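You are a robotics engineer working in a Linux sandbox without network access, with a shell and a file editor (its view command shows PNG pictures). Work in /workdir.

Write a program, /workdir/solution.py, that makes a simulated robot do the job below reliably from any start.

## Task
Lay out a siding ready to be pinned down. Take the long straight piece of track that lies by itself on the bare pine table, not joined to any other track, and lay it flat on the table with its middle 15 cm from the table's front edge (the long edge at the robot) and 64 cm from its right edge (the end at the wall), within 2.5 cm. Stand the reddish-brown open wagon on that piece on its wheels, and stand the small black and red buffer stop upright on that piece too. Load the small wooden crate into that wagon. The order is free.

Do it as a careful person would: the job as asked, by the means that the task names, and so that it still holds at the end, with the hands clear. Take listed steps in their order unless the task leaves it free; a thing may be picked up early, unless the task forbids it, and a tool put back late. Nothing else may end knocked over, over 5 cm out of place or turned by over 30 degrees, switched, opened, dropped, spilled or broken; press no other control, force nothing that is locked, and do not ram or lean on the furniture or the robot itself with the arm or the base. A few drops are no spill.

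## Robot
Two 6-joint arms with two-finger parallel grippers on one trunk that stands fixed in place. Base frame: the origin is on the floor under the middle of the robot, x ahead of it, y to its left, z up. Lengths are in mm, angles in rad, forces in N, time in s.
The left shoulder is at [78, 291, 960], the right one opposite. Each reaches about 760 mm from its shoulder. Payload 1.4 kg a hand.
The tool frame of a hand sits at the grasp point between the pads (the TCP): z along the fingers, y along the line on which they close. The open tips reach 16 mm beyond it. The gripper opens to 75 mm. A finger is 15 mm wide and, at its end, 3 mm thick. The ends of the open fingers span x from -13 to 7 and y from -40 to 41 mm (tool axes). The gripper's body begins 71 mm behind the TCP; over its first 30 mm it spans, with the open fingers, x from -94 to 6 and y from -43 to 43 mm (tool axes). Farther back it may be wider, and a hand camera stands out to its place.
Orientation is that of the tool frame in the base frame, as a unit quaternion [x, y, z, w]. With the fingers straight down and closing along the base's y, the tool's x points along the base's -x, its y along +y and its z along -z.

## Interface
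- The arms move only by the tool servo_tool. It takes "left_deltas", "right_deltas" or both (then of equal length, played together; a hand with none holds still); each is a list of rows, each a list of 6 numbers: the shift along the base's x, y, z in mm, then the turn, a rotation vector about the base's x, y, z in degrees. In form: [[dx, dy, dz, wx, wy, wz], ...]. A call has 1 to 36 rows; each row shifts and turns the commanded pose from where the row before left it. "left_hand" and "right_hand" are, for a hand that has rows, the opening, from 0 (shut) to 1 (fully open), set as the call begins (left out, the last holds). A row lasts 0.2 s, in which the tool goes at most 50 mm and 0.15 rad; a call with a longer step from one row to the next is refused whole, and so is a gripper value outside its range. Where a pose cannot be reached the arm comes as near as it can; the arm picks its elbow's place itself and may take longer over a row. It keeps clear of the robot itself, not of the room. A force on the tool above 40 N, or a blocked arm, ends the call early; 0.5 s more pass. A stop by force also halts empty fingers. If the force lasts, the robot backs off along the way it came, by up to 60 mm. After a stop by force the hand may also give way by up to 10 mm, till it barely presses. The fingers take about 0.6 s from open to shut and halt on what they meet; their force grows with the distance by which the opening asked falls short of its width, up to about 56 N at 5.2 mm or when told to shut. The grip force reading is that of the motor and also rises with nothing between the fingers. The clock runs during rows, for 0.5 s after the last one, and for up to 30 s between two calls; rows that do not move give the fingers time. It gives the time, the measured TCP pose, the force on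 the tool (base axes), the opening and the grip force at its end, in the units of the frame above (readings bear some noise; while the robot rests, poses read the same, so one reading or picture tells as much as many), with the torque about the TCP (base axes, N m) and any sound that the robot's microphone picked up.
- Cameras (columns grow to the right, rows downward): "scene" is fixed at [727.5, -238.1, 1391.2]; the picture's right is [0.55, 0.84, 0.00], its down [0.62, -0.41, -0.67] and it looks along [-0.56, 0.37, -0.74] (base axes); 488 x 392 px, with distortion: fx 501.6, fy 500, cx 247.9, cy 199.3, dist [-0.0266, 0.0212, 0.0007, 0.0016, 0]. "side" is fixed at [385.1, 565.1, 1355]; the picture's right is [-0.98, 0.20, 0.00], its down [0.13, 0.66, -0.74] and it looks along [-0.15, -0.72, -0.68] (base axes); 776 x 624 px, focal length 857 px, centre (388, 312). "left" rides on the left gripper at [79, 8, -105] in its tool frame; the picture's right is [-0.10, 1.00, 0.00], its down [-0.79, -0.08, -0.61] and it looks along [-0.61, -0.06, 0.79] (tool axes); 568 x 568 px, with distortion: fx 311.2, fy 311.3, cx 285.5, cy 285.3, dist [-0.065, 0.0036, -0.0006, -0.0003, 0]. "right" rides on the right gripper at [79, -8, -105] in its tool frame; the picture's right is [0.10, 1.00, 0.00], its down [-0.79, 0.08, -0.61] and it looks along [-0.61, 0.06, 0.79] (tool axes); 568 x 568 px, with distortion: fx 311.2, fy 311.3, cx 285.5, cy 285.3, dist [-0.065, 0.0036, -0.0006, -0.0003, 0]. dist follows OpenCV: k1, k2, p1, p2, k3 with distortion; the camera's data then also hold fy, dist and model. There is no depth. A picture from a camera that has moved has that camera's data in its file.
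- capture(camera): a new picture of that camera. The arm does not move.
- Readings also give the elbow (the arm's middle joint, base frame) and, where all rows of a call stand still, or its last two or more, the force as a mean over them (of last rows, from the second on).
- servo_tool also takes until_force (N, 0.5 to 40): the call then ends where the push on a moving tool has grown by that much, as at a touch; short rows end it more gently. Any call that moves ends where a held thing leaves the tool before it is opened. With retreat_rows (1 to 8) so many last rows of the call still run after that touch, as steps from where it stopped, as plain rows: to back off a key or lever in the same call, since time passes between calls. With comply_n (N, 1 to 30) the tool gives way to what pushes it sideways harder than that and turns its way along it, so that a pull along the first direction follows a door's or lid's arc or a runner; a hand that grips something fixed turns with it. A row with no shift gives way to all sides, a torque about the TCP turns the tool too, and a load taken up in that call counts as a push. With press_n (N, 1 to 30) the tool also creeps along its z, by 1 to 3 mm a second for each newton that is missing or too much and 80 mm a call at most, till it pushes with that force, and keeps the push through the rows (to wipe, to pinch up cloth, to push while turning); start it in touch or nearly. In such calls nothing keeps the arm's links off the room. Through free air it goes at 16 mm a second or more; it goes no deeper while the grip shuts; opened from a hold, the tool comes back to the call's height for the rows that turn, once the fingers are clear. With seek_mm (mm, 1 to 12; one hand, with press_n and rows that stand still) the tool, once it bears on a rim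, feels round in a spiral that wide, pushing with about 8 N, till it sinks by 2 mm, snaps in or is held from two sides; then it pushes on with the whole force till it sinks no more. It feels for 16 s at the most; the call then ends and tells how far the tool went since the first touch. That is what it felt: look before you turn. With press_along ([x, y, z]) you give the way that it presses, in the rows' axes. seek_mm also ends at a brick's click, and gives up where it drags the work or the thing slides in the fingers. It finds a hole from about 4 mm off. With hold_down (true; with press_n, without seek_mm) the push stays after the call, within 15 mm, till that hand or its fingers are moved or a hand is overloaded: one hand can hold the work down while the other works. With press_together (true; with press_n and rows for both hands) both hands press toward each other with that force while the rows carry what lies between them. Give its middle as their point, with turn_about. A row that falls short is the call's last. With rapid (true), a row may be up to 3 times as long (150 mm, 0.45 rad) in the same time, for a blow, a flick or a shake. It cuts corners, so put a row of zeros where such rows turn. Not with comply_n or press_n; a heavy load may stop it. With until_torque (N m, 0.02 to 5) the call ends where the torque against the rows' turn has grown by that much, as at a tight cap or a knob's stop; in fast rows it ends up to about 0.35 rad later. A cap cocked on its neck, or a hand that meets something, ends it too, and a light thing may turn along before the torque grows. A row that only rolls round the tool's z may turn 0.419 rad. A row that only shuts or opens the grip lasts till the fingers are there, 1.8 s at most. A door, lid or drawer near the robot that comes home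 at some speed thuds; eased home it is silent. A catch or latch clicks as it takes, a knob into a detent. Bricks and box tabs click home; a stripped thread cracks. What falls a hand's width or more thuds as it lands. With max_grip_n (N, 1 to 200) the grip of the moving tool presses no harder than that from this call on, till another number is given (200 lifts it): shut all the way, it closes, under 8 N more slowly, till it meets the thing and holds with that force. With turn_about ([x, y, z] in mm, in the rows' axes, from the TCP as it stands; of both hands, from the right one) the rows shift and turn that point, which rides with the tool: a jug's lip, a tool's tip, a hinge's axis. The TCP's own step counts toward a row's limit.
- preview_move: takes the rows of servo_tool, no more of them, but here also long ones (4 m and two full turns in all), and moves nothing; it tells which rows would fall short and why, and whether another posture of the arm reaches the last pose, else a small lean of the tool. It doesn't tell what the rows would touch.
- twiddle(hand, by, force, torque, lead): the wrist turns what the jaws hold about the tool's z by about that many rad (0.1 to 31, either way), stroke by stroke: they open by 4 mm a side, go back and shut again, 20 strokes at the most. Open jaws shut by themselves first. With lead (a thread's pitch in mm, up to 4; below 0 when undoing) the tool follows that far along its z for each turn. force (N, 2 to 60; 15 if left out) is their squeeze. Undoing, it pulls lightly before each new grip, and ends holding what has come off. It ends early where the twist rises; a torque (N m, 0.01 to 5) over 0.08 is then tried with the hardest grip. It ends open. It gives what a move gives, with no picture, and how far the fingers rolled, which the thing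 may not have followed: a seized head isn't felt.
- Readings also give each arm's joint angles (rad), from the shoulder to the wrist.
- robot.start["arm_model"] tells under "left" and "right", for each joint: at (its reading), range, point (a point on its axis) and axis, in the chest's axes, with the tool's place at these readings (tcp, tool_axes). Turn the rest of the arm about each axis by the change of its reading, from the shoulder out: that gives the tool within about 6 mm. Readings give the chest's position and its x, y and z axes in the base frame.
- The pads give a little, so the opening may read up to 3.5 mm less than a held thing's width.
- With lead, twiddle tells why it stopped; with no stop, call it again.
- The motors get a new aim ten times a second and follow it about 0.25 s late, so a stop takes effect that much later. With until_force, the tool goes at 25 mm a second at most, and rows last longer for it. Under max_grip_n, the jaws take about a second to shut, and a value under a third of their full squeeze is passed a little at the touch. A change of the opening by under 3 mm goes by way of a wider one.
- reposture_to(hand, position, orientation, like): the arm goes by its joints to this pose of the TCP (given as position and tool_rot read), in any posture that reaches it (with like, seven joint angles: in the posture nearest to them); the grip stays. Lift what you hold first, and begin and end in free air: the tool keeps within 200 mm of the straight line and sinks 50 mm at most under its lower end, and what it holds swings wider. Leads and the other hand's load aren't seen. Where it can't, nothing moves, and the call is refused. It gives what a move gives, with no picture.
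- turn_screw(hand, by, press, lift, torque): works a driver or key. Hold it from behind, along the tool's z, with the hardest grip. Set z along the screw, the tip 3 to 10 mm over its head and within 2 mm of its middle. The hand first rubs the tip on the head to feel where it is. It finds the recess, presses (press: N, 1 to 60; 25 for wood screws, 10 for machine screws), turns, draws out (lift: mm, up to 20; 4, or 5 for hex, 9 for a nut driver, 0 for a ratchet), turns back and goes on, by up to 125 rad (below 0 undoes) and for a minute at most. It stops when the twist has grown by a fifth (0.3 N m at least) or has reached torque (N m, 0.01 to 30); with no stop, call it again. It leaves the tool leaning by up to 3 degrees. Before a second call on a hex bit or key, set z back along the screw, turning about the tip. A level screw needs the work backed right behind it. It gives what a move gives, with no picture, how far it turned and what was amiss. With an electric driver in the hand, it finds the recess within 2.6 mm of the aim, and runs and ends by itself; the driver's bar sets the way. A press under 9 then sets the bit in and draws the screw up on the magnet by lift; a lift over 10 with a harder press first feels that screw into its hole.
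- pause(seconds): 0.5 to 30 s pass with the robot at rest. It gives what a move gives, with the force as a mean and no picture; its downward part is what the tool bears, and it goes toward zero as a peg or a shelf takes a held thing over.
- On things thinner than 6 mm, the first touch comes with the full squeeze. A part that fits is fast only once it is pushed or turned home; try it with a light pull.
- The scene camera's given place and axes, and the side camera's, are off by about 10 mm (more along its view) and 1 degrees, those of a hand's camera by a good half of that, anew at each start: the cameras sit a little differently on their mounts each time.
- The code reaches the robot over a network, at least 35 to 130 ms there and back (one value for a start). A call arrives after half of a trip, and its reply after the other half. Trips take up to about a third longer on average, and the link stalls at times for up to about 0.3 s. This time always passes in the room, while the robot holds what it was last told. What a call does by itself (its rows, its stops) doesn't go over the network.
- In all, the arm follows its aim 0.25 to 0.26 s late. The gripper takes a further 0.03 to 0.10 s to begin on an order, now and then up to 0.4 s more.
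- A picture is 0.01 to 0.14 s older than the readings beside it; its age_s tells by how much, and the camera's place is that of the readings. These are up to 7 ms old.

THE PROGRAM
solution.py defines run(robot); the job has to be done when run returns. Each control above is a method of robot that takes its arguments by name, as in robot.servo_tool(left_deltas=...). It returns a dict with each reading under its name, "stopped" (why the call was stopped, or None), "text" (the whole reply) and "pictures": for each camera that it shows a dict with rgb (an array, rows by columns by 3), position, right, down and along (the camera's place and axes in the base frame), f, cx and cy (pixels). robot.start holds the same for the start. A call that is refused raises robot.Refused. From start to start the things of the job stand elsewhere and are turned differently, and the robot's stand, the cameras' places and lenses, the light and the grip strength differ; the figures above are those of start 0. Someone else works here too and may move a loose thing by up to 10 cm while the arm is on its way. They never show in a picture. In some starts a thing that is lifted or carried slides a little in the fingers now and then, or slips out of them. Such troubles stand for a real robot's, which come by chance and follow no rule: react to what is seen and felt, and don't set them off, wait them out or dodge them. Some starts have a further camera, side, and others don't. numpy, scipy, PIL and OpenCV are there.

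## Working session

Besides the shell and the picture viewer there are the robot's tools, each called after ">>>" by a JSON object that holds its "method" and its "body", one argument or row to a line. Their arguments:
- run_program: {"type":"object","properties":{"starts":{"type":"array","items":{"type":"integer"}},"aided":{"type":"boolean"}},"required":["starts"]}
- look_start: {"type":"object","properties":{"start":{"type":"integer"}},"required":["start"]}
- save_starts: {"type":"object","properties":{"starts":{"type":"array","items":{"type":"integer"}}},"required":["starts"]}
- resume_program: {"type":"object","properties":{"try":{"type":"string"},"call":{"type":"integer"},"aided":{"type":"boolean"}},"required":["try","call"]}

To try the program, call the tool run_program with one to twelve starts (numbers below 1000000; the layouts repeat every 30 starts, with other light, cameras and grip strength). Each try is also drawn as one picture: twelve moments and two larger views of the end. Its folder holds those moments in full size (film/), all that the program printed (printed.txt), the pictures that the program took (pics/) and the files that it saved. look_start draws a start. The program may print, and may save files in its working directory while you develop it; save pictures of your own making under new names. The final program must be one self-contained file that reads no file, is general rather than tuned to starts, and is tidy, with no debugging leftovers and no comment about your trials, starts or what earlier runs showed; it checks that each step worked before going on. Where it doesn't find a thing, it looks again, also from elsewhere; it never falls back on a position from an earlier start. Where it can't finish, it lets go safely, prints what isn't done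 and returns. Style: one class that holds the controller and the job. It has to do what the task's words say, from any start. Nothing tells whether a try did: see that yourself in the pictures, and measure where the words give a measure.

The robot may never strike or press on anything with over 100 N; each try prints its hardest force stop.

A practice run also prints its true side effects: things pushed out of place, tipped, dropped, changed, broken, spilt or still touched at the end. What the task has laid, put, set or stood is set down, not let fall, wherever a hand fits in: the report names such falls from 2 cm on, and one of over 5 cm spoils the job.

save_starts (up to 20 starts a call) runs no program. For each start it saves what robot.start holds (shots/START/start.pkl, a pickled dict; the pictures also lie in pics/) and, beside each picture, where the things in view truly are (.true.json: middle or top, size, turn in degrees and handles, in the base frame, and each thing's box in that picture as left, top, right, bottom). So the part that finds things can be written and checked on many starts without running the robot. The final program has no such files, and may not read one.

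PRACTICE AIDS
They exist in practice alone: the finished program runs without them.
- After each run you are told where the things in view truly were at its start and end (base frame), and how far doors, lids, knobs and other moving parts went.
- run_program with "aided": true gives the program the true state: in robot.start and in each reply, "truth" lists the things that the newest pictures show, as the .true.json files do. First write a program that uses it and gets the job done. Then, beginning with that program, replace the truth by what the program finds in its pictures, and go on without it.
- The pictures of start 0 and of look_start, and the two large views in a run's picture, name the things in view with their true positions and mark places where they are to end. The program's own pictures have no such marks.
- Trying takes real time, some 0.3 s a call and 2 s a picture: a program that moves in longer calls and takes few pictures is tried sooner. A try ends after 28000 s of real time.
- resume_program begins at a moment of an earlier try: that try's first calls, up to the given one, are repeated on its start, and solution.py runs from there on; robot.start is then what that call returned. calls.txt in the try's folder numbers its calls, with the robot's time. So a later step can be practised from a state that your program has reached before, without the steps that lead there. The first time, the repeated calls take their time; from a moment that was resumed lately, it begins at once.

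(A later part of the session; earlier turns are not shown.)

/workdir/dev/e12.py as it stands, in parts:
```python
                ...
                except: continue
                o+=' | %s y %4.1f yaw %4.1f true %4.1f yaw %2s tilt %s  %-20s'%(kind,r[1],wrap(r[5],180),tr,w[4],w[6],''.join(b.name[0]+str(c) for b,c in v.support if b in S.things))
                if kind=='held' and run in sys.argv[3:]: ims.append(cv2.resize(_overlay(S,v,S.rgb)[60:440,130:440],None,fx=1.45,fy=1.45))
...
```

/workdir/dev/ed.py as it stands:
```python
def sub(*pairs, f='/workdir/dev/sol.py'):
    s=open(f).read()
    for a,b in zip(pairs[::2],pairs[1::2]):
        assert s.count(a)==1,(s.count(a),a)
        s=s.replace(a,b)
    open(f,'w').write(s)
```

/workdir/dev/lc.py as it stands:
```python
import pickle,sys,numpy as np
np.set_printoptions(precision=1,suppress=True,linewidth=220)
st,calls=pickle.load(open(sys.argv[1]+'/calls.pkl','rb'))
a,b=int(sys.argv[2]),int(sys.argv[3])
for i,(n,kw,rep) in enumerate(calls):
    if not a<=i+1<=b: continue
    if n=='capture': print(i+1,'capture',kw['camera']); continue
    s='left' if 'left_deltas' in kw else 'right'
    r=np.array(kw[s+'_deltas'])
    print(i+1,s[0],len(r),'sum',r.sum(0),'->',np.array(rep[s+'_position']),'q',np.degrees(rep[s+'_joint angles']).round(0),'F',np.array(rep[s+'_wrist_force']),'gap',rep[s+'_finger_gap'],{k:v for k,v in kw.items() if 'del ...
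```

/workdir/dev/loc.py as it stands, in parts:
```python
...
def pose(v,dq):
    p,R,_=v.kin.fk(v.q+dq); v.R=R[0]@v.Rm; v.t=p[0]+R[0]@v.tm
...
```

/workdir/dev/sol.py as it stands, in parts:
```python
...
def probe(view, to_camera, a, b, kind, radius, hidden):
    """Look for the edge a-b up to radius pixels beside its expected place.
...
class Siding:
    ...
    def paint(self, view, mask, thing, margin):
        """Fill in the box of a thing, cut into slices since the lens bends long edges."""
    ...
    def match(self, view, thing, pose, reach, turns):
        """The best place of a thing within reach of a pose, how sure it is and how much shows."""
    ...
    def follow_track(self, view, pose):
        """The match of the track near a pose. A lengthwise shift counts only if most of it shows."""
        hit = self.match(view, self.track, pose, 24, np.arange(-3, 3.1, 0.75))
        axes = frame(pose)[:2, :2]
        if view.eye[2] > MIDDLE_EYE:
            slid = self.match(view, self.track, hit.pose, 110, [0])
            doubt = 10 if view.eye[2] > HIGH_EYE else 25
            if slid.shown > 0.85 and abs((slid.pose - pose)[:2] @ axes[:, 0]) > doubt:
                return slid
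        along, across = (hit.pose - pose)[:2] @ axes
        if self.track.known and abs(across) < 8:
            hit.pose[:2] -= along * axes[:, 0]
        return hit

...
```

View /workdir/m.png

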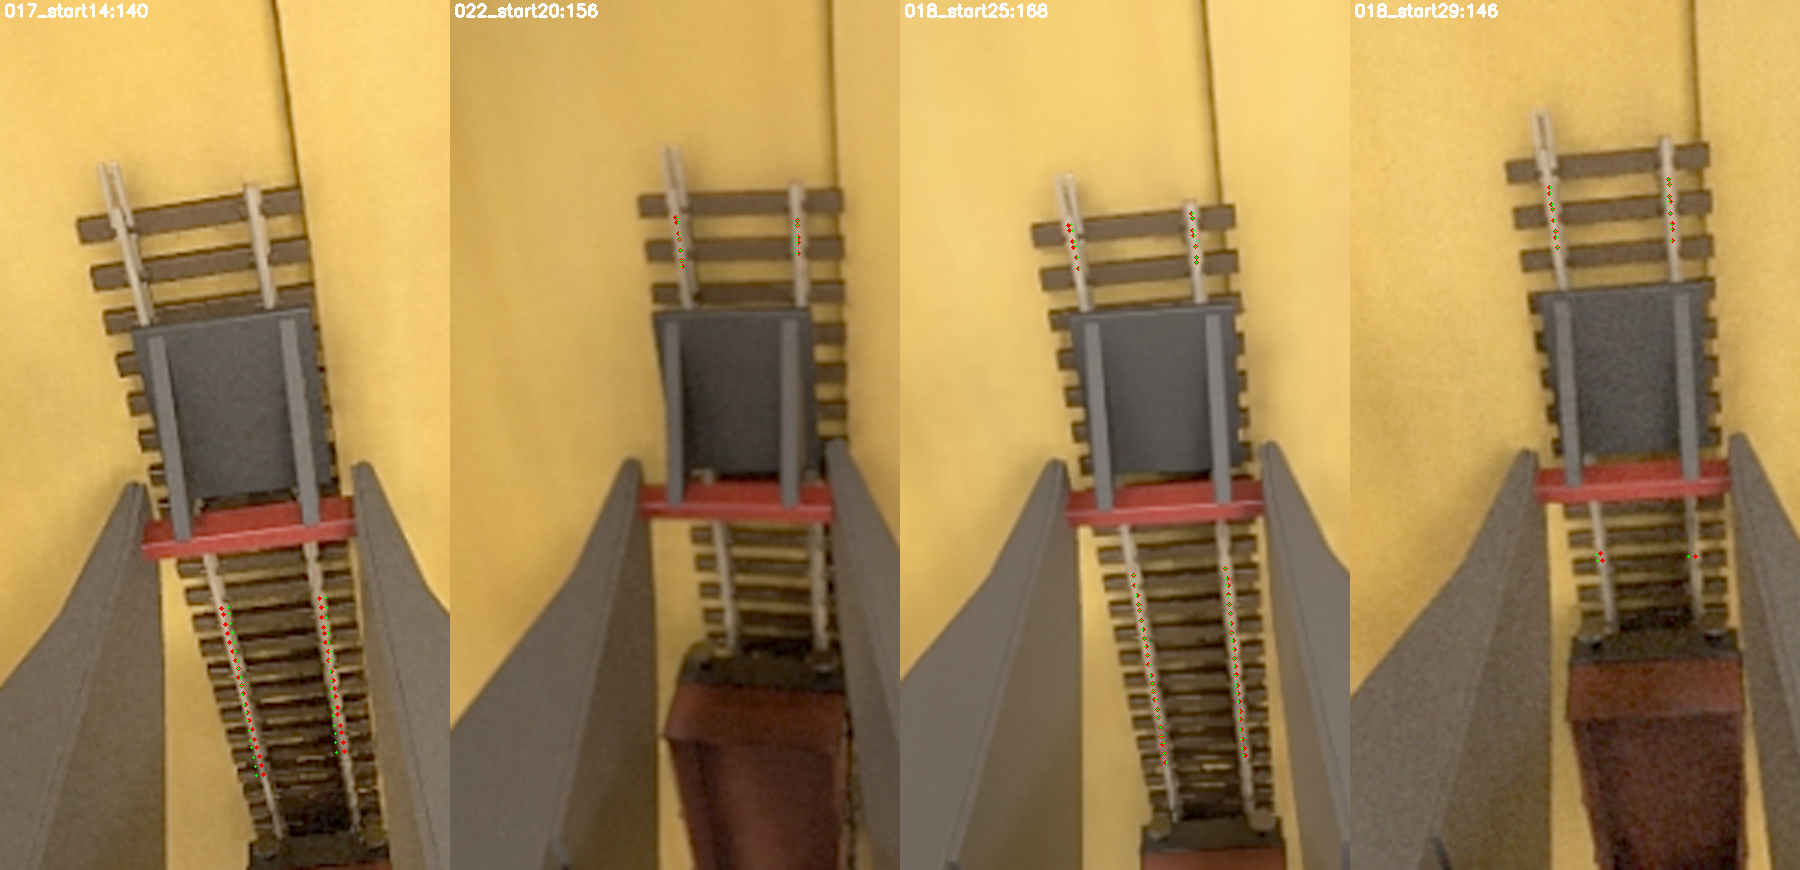

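```bash
cd /workdir/dev && cat > p.py <<'EOF'
from ed import sub
sub('''        """The match of the track near a pose. A lengthwise shift counts only if most of it shows."""
        hit = self.match(view, self.track, pose, 24, np.arange(-3, 3.1, 0.75))
''','''        """The match of the track near a pose. A turn or lengthwise shift counts only if enough shows."""
        hit = self.match(view, self.track, pose, 24, np.arange(-3, 3.1, 0.75))
        if self.track.known and hit.shown < 0.5:
            hit = self.match(view, self.track, pose, 24, [0])
''')
EOF
python3 p.py && python3 e12.py "buffer stop" '0[12][67802]' | cut -c1-150
```

```text
012_start0   | held y  0.8 yaw -0.2 true  0.7 yaw  1 tilt 7  t32                  | after y -0.1 yaw  0.4 true  0.0 yaw  1 tilt 0  t34w40b35          
012_start3   | held y -0.8 yaw -0.1 true -0.7 yaw  0 tilt 1  t60                  | after y  0.1 yaw  0.7 true  0.0 yaw  0 tilt 0  t63w49b62c5        
016_start0   | held y -0.0 yaw -0.2 true -0.7 yaw -1 tilt 0  t44                  | after y -1.5 yaw -0.5 true -1.4 yaw -1 tilt 4  t46w34b38          
016_start10  | held y  0.5 yaw  0.5 true  0.7 yaw -2 tilt 2  t46                  | after y -0.1 yaw -1.1 true  0.0 yaw -2 tilt 0  t55w66b69          
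016_start11  | held y -1.0 yaw -0.5 true -1.4 yaw  0 tilt 4  t46                  | after y  0.1 yaw  0.4 true  0.0 yaw  0 tilt 0  t51w28b42          
016_start12  | held y  0.1 yaw  0.1 true -0.7 yaw  1 tilt 3  t49                  | after y -0.2 yaw -0.3 true -1.4 yaw  0 tilt 0  t51w33b34          
016_start3   | held y -1.2 yaw -0.3 true -0.7 yaw  0 tilt 4  w24                  | after y  0.1 yaw  0.4 true  0.0 yaw  0 tilt 0  t32w75b67c6        
016_start6   | held y  0.6 yaw  0.2 true  0.7 yaw  0 tilt 0  t78                  | after y  0.2 yaw -0.0 true  0.7 yaw  0 tilt 0  t102b33            
016_start7   | held y -0.8 yaw  0.1 true -0.7 yaw -1 tilt 1  t37                  | after y  0.2 yaw -0.5 true  0.0 yaw -1 tilt 0  t46w31b31          
016_start9   | held y  2.0 yaw -0.5 true  1.4 yaw -2 tilt 1  t60                  | after y  1.4 yaw -0.2 true  1.4 yaw -2 tilt 4  t55w26b66          
016_start9   | held y -0.1 yaw -0.0 true  1.6 yaw -2 tilt 2  t56                  | after y -0.1 yaw -0.8 true  0.9 yaw -1 tilt 0  t58w45b72          
017_start0   | held y -0.3 yaw -0.4 true -1.4 yaw -1 tilt 1  t44                  | after y  0.2 yaw -0.4 true -0.7 yaw  0 tilt 0  t53w23b35          
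017_start13  | held y  1.0 yaw  0.1 true  0.0 yaw  0 tilt 6  t14w26               | after y  0.2 yaw  0.0 true  0.0 yaw  0 tilt 0  t20w54b40          
017_start14  | held y -1.0 yaw  1.4 true  2.8 yaw  0 tilt 3  t14w25               | after y  2.8 yaw  1.7 true  2.8 yaw -1 tilt 5  t68w68b69          
017_start15  | held y  0.4 yaw -0.3 true  0.0 yaw  2 tilt 4  t7w27                | after y  2.4 yaw -0.6 true  0.0 yaw  2 tilt 4  t15w56b32          
017_start16  | held y -0.9 yaw -0.4 true -0.7 yaw -2 tilt 3  t46                  | after y -1.4 yaw -1.3 true -2.1 yaw -1 tilt 4  t62b44             
017_start17  | held y -1.4 yaw -0.4 true -0.5 yaw  0 tilt 1  t61                  | after y -1.5 yaw -0.6 true  0.2 yaw  0 tilt 4  t56w32b52          
017_start18  | held y -1.0 yaw -0.3 true -1.4 yaw  1 tilt 1  t44                  | after y  0.1 yaw  1.4 true -0.7 yaw  1 tilt 0  t53b34             
017_start19  | held y  0.9 yaw -0.4 true  0.7 yaw -1 tilt 3  w41t23               | after y  2.4 yaw  1.5 true  2.1 yaw -1 tilt 5  t49w76b50c10       
017_start21  | held y -0.3 yaw  0.2 true  0.0 yaw -1 tilt 2  t58                  | after y  0.1 yaw -0.3 true  0.0 yaw -1 tilt 0  t61w53b70          
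018_start15  | held y -0.9 yaw -0.3 true -0.7 yaw -1 tilt 7  t16w27               | after y -2.1 yaw -2.5 true -1.4 yaw -2 tilt 4  t28w65b40          
018_start22  | held y  3.7 yaw -1.6 true  3.5 yaw -1 tilt 1  t62                  | after y  4.0 yaw  2.3 true  3.5 yaw  1 tilt 5  t60w50b74          
018_start22  | held y  3.7 yaw -1.6 true  3.5 yaw -1 tilt 1  t62                  | after y  4.0 yaw  2.4 true  3.5 yaw  1 tilt 5  t61w52b70c2        
018_start24  | held y  0.4 yaw -0.0 true  0.0 yaw  0 tilt 1  t14w23               | after y -0.0 yaw -0.2 true -0.7 yaw  0 tilt 0  t25w71b36          
018_start25  | held y  1.5 yaw -0.5 true  2.8 yaw -2 tilt 1  t57c18               | after y  2.0 yaw  0.7 true  3.5 yaw -2 tilt 4  t62w64b60          
018_start26  | held y  0.1 yaw -0.0 true  0.0 yaw -1 tilt 1  t93c36               | after y  0.5 yaw -1.8 true  0.7 yaw  0 tilt 0  t101w14b62c12      
018_start27  | held y  1.2 yaw -0.1 true  1.4 yaw -2 tilt 3  t59w20               | after y  0.5 yaw  0.2 true  0.7 yaw -2 tilt 4  t57w40b65          
018_start28  | held y -0.8 yaw -0.0 true  0.0 yaw -1 tilt 1  t13w15               | after y -1.9 yaw  0.0 true -1.4 yaw -1 tilt 4  t20w58b50          
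018_start29  | held y  0.1 yaw -0.0 true  0.7 yaw -1 tilt 1  t21w33               | after y  1.8 yaw  2.1 true  2.1 yaw -1 tilt 4  t33w68b50          
020_start23  | held y -0.9 yaw  0.2 true -0.7 yaw  0 tilt 3  w24t4                | after y  1.0 yaw -0.6 true  0.7 yaw  0 tilt 0  t8w71b46           
022_start20  | held y -0.3 yaw  0.2 true  0.0 yaw  0 tilt 2  t12w14               | after y  2.7 yaw  2.2 true  2.8 yaw  0 tilt 5  t37w71b63          
022_start38  | held y -0.7 yaw  0.3 true  0.0 yaw  0 tilt 1  t14w28               | after y  0.2 yaw -0.2 true  0.7 yaw  0 tilt 0  t25w57b32          
022_start50  | held y  1.6 yaw  0.1 true  1.4 yaw  1 tilt 1  w18t15               | after y  1.3 yaw  2.7 true  1.4 yaw  0 tilt 4  t35w68b68          
022_start54  | held y  0.2 yaw -0.1 true  0.0 yaw  0 tilt 2  t16w18               | after y -0.2 yaw -0.6 true  0.0 yaw  0 tilt 0  t18w60b37          
022_start80  | held y  1.3 yaw  0.1 true  1.4 yaw -1 tilt 2  t20w34               | after y  1.7 yaw  1.9 true  1.4 yaw -1 tilt 4  t34w76b61          
held rms 0.88
after rms 0.72
```

```bash
cd /workdir/dev && awk '/grasp buffer stop.*to track/{f=1} f' ../runs/018_start22/log.txt | head -36 | cut -c1-210; python3 lc.py ../runs/018_start22 126 153 | cut -c1-160
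```

```text
126   195s grasp buffer stop left cost 0.0 hold -12.4 0.0 8.5 0.0 0.0 180.0 gap 50.0 to track -140.0 0.0 5.2 0.0 0.0 180.0
129   201s     settle x2 0.2 0.9 0.9 0.1 -0.1 0.2
130   201s   look l tip 146.7 219.7 22.7  tr(253.3 148.3 0.3) bu(135.0 220.1 -180.8) f27p36b99t116b103 T trk(254 339) 
131   203s     settle x1 -0.6 -0.1 -1.4 0.1 -0.1 0.1
132   203s   look l tip 147.9 220.2 9.8  tr(253.3 148.3 0.3) bu(134.7 220.1 -180.8) f17p36b103t121b122 T trk(254 339) 
134   206s   held gap 29.4 -11.1 0.0 -7.3 0.0 -0.0 180.0
135   208s     settle x1 -1.3 -0.4 1.5 0.0 -0.0 0.1
136   208s   look l tip 147.1 219.7 23.6  tr(253.3 148.4 0.3) HELD(-1.9 -0.4 -0.1 0.1 3.3 0.2) at(134.2 219.4 16.2 0.1 3.4 179.5) f28p36b109t128 T stop rel -118.1 70.0 26.0 yaw 0 tilt 0
138   210s   look l tip 125.2 147.5 28.0  tr(253.3 146.2 -1.3) wa(255.0 148.3 181.8) HELD(-2.1 -0.4 0.3 0.1 3.1 0.2) at(112.4 147.2 20.4 0.3 0.1 -179.9) f70p44b88t30w25 T stop rel -141.4 -1.4 29.0 yaw 0 tilt 3
139   212s     settle x1 -1.6 0.1 -0.4 -0.1 0.4 -0.0
140   212s   look l tip 127.7 148.4 19.8  tr(253.3 146.2 -1.3) wa(254.3 147.8 180.5) HELD(-2.2 -0.3 1.6 0.2 -0.5 0.0) at(114.7 148.4 13.3 0.1 -4.0 178.5) f64p44b78t24w21 T stop rel -138.6 0.0 21.0 yaw -1 tilt 3
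141   213s     settle x1 0.9 -0.2 0.5 0.3 -0.1 0.1
142   213s   look l tip 125.8 150.4 16.5  tr(253.3 146.9 -0.6) HELD(-6.0 -0.3 5.9 0.0 1.2 0.3) at(108.7 150.5 15.3 -0.1 1.7 179.1) f66p46b76t39 T stop rel -139.3 2.1 18.0 yaw -1 tilt 1
143   215s     settle x1 0.8 0.6 0.0 -0.1 -0.4 -0.2
144   215s   look l tip 129.5 147.8 12.4  tr(253.3 145.2 -1.8) HELD(-7.1 -0.4 7.5 0.2 1.5 0.1) at(111.3 147.6 12.4 0.1 0.8 179.3) f64p45b65t31 T stop rel -136.5 -0.7 14.0 yaw 0 tilt 1
145   216s     settle x1 0.4 0.2 -0.1 0.3 -0.0 0.3
146   216s   look l tip 131.1 148.2 11.2  tr(253.3 146.3 -1.7) HELD(-3.1 -0.3 1.9 0.2 1.7 0.0) at(117.0 148.4 5.5 -0.3 0.3 177.8) f62p42b62t30 T stop rel -134.4 0.0 13.0 yaw -2 tilt 1
147   218s     settle x1 0.7 0.2 1.3 -0.4 -0.4 0.0
148   218s   look l tip 126.7 149.7 15.8  tr(253.3 146.3 -1.7) HELD(-6.5 -0.5 6.2 0.2 0.9 0.2) at(109.1 149.8 14.3 0.2 -0.6 178.3) f64p43b74t26 T stop rel -137.2 1.4 17.0 yaw -1 tilt 1
150   220s     settle x2 -0.6 -0.1 0.4 -0.0 -0.0 -0.0
151   220s   look l tip 131.5 151.6 12.4  tr(253.3 147.9 -0.1) HELD(-2.7 -0.0 2.1 0.1 -0.4 -0.1) at(117.8 152.0 7.0 0.1 -1.3 178.2) f62p42b72t51 T stop rel -133.6 3.5 14.0 yaw -1 tilt 1
152   222s   release at 116.9 151.0 6.5 0.4 -0.6 179.8 F [-1.1, 2.3, 4.0]
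156   226s   look l tip 127.7 149.6 61.1  tr(253.3 148.5 0.1) wa(251.7 148.5 180.1) bu(117.1 152.3 182.4) f77p39b110t53w50b74 T trk(252 339) 
156   226s DONE buffer stop placed False rel -136.2 4.1 5.2 0.0 0.0 -177.7 goal 254.8 150.0 T stop rel -133.6 3.5 13.0 yaw 1 tilt 5
156   226s TRANSFER buffer stop 
158   228s   look l tip 129.2 151.2 54.6  tr(253.3 148.5 0.0) wa(251.0 148.5 179.9) bu(116.5 152.4 182.4) cr(319.5 226.0 18.7) f74p38b111t52w52b70c2 T trk(252 339) 
158   228s DONE buffer stop placed True rel -136.8 4.0 5.2 0.0 0.0 -177.6 goal 254.8 150.0 T stop rel -133.6 3.5 13.0 yaw 1 tilt 5
158   228s TRANSFER crate 
160   233s   look l tip 319.9 223.5 54.8  tr(253.3 148.1 0.2) wa(250.3 148.4 179.9) cr(320.7 226.1 27.8) f34b111b49t69w87c45 T trk(252 339) 
160   233s grasp crate left cost 10.0 hold 0.0 0.0 12.0 0.0 -16.0 0.0 gap 38.0 to wagon 0.0 0.0 17.0 0.0 0.0 180.0
165   242s     settle x4 -1.6 0.8 -1.4 -0.0 0.1 0.1
166   242s   look l tip 322.6 227.2 22.7  tr(253.3 148.2 0.3) wa(251.3 148.3 179.3) cr(320.9 226.2 28.3) p13b111b40t67w67c38 T trk(252 339) 
167   244s     settle x1 -1.0 -0.4 -1.8 -0.2 0.4 -0.0
168   244s   look l tip 322.5 226.6 14.4  tr(253.3 147.8 0.5) wa(252.1 146.6 176.6) cr(321.1 226.3 30.0) b106b41t61w24c34 T trk(252 339) 
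170   248s   held gap 17.4 -4.9 0.0 -12.1 0.0 16.3 0.0
172   251s     settle x2 -1.8 -0.2 -1.1 -0.1 0.3 0.2
126 capture left
127 l 2 sum [0. 0. 0. 0. 0. 0.] -> [398.9 179.8 820.7] q [ 23.  34.   0.  97.  47.  91. -29.] F [-0.1 -0.2  1. ] gap 54.1 {'left_hand': 0.6666666666666666} 
128 l 6 sum [  0.1   2.4 -33.2   1.1   0.2   0.8] -> [400.7 181.4 789.9] q [ 23.  38.   0.  98.  42.  92. -29.] F [-0.2 -0.7  1.5] gap 51.0  
129 l 2 sum [-2.2 -2.1 -2.9 -0.6  0.5 -0.6] -> [398.3 180.4 786.3] q [ 24.  39.   0.  99.  42.  92. -29.] F [-2.3  0.9  1.6] gap 49.9  
130 capture left
131 l 3 sum [  0.3  -0.4 -14.2  -0.1  -0.1   0.2] -> [399.4 179.7 773.5] q [ 24.  40.   0.  99.  40.  92. -29.] F [0.6 0.7 1.3] gap 49.9  
132 capture left
133 l 2 sum [0. 0. 0. 0. 0. 0.] -> [397.4 180.7 771. ] q [ 24.  40.   0. 100.  39.  92. -29.] F [-0.4 -0.1  1.6] gap 29.4 {'left_hand': 0.0, 'max_grip_n': 12} 
134 l 2 sum [0. 0. 0. 0. 0. 0.] -> [397.4 180.7 771. ] q [ 24.  40.   0. 100.  39.  92. -29.] F [-0.4 -0.2  0. ] gap 29.4  
135 l 4 sum [ 4.8 -1.5 26.1  0.  -1.3  0.1] -> [398.6 180.  787.5] q [ 24.  39.   0.  99.  42.  92. -29.] F [-0.5  0.4 -1.7] gap 29.4  
136 capture left
137 l 6 sum [-69.2 -34.8  -0.1  -3.1  -1.7   0.6] -> [331.4 145.8 791.5] q [ 33.  28.   0. 115.  34.  91. -19.] F [ 3.2 -2.4 -2.8] gap 29.4  
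138 capture left
139 l 3 sum [  0.3   3.5 -14.2   0.3   1.   -1.7] -> [334.4 145.4 782.7] q [ 32.  29.   0. 115.  32.  91. -21.] F [-0.5  0.5  1.9] gap 29.4  
140 capture left
141 l 3 sum [ 2.5 -0.5 -0.8  3.4  2.2  0.5] -> [334.7 146.8 779.3] q [ 33.  33.   0. 111.  36.  92. -20.] F [-2.1  1.5  0.7] gap 29.4  
142 capture left
143 l 3 sum [ 1.5 -6.1 -0.5 -2.2 -1.6  0.2] -> [335.2 142.5 775.7] q [ 33.  33.   0. 112.  34.  91. -19.] F [ 1.3 -0.7 -0.6] gap 29.4  
144 capture left
145 l 2 sum [ 3.4  1.2 -1.  -0.6 -0.4 -1.4] -> [337.4 142.7 774.8] q [ 33.  33.   0. 112.  33.  91. -21.] F [ 1.9 -2.6 -0.6] gap 29.4  
146 capture left
147 l 3 sum [-2.6  6.3  6.1  0.7 -0.3  1. ] -> [335.5 147.  779.3] q [ 32.  31.   0. 113.  34.  91. -21.] F [ 2.8 -1.8 -2.4] gap 29.4  
148 capture left
149 l 3 sum [ 4.1 -3.7 -6.8  0.6  0.8 -0.1] -> [340.9 144.  778.5] q [ 32.  32.   0. 112.  34.  91. -21.] F [-1.4  1.8  1.4] gap 29.4  
150 l 2 sum [-2.2 -0.2 -2.5  0.4  0.6 -0.2] -> [339.5 144.  775.6] q [ 33.  33.   0. 111.  34.  91. -21.] F [-2.3  2.1  0.4] gap 29.4  
151 capture left
152 l 4 sum [-5.2  0.5 -4.6  0.9  0.9  1.7] -> [338.5 144.  774.9] q [ 33.  34.   0. 111.  35.  92. -19.] F [-1.1  2.3  4. ] gap 29.4  
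153 l 2 sum [0. 0. 0. 0. 0. 0.] -> [335.3 145.6 770.8] q [ 33.  34.   0. 111.  35.  92. -19.] F [-1.7  2.5  0.8] gap 50.4 {'left_hand': 0.6666666666666666} 
```

```bash
cd /workdir/dev && cat > p.py <<'EOF'
from ed import sub
sub('''            hidden = np.zeros_like(view.hidden)
            if not body.held:
                hidden |= view.hidden
                for thing in self.things:
                    above = thing.size[2] + thing.pose[2] > body.pose[2] + 6
                    covers = body in self.marks or (body is self.track and above)
                    if thing.known and not thing.held and covers:
                        self.paint(view, hidden, thing, 4)
            found = [probe(view, to_camera, a, b, kind, radius,
                           view.gripper if body.held and body in self.things and kind != "red" else hidden)
                     for a, b, kind in edges]
''','''            hidden = self.disturbed(view, body)
            found = [probe(view, to_camera, a, b, kind, radius, hidden * (not body.held or kind != "red"))
                     for a, b, kind in edges]
''',
'''    def measure(self, view, bodies, radius):
''','''    def disturbed(self, view, body):
        """Where the hand or other things hide a body's edges, or could be taken for them."""
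        if body not in self.marks and body not in self.things:
            return np.zeros_like(view.hidden)
        mask = (view.gripper if body.held else view.hidden).copy()
        for thing in self.things:
            above = body is self.track and thing.size[2] + thing.pose[2] > body.pose[2] + 6
            disturbs = body is self.stop if body.held else body in self.marks or above
            if thing.known and not thing.held and disturbs:
                self.paint(view, mask, thing, 4)
        return mask

    def measure(self, view, bodies, radius):
''')
EOF
python3 p.py && sed -i "s/y %4.1f yaw %4.1f true %4.1f yaw %2s/y %4.1f z %4.1f yaw %4.1f true %4.1f z %s yaw %2s/; s/(kind,r\[1\],wrap(r\[5\],180),tr,w\[4\]/(kind,r[1],r[2],wrap(r[5],180),tr,w[2],w[4]/" e12.py && python3 e12.py "buffer stop" '0[12][67802]' | cut -c1-86
```

```text
012_start0   | held y  0.8 z 10.1 yaw -0.2 true  0.7 z 18.0 yaw  1 tilt 7  t34        
012_start3   | held y -0.9 z 10.1 yaw  0.1 true -0.7 z 19.0 yaw  0 tilt 1  t61        
016_start0   | held y -0.0 z 10.7 yaw -0.1 true -0.7 z 19.0 yaw -1 tilt 0  t43        
016_start10  | held y -0.1 z  5.6 yaw  0.3 true  0.7 z 14.0 yaw -2 tilt 2  t50        
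016_start11  | held y -1.1 z 11.2 yaw -0.5 true -1.4 z 18.0 yaw  0 tilt 4  t46        
016_start12  | held y -0.0 z 11.4 yaw  0.0 true -0.7 z 21.0 yaw  1 tilt 3  t49        
016_start3   | held y -1.3 z 11.7 yaw -0.3 true -0.7 z 20.0 yaw  0 tilt 4  w24        
016_start6   | held y  0.7 z  9.9 yaw  0.2 true  0.7 z 18.0 yaw  0 tilt 0  t79        
016_start7   | held y -0.6 z 11.8 yaw  0.5 true -0.7 z 20.0 yaw -1 tilt 1  t37        
016_start9   | held y  1.2 z  7.9 yaw -0.1 true  1.4 z 17.0 yaw -2 tilt 1  t56        
016_start9   | held y -0.2 z 10.0 yaw  0.3 true  1.6 z 18.0 yaw -2 tilt 2  t56        
017_start0   | held y -0.2 z 11.1 yaw  0.0 true -1.4 z 20.0 yaw -1 tilt 1  t44        
017_start13  | held y  1.0 z 11.0 yaw  0.1 true  0.0 z 18.0 yaw  0 tilt 6  t14w26     
017_start14  | held y -0.2 z  9.3 yaw  0.2 true  2.8 z 18.0 yaw  0 tilt 3  t21w25     
017_start15  | held y  0.5 z 10.8 yaw -0.2 true  0.0 z 19.0 yaw  2 tilt 4  t7w27      
017_start16  | held y -0.5 z 11.0 yaw  0.2 true -0.7 z 18.0 yaw -2 tilt 3  t44        
017_start17  | held y -1.0 z 11.9 yaw -1.0 true -0.5 z 20.0 yaw  0 tilt 1  t61        
017_start18  | held y -1.1 z 11.6 yaw -0.7 true -1.4 z 19.0 yaw  1 tilt 1  t46        
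017_start19  | held y  1.0 z 10.3 yaw -0.6 true  0.7 z 19.0 yaw -1 tilt 3  w41t24     
017_start21  | held y -0.4 z 11.9 yaw  0.3 true  0.0 z 19.0 yaw -1 tilt 2  t58        
018_start15  | held y -0.8 z 11.1 yaw -0.0 true -0.7 z 18.0 yaw -1 tilt 7  t16w27     
018_start22  | held y  3.5 z  6.0 yaw -1.6 true  3.5 z 14.0 yaw -1 tilt 1  t62        
018_start22  | held y  3.5 z  6.0 yaw -1.6 true  3.5 z 14.0 yaw -1 tilt 1  t62        
018_start24  | held y  0.3 z  9.3 yaw -0.1 true  0.0 z 17.0 yaw  0 tilt 1  t14w23     
018_start25  | held y  1.3 z 10.1 yaw -0.4 true  2.8 z 18.0 yaw -2 tilt 1  t59c18     
018_start26  | held y  0.0 z  5.6 yaw  0.1 true  0.0 z 13.0 yaw -1 tilt 1  t98c36     
018_start27  | held y  0.9 z 10.1 yaw  0.4 true  1.4 z 17.0 yaw -2 tilt 3  t59w20     
018_start28  | held y -0.5 z 10.1 yaw -0.1 true  0.0 z 17.0 yaw -1 tilt 1  t14w15     
018_start29  | held y  0.2 z 12.2 yaw -0.2 true  0.7 z 19.0 yaw -1 tilt 1  t22w33     
020_start23  | held y -0.7 z 11.6 yaw -0.1 true -0.7 z 19.0 yaw  0 tilt 3  w24t6      
022_start20  | held y -1.0 z  8.5 yaw  0.2 true  0.0 z 16.0 yaw  0 tilt 2  t14w14     
022_start38  | held y -0.6 z 10.6 yaw  0.4 true  0.0 z 19.0 yaw  0 tilt 1  t14w28     
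022_start50  | held y  1.0 z 11.6 yaw  0.3 true  1.4 z 20.0 yaw  1 tilt 1  w18t16     
022_start54  | held y  0.1 z 11.2 yaw -0.4 true  0.0 z 19.0 yaw  0 tilt 2  t18w18     
022_start80  | held y  1.2 z 10.6 yaw  0.4 true  1.4 z 19.0 yaw -1 tilt 2  t20w34     
held rms 0.80
after rms 0.72
```

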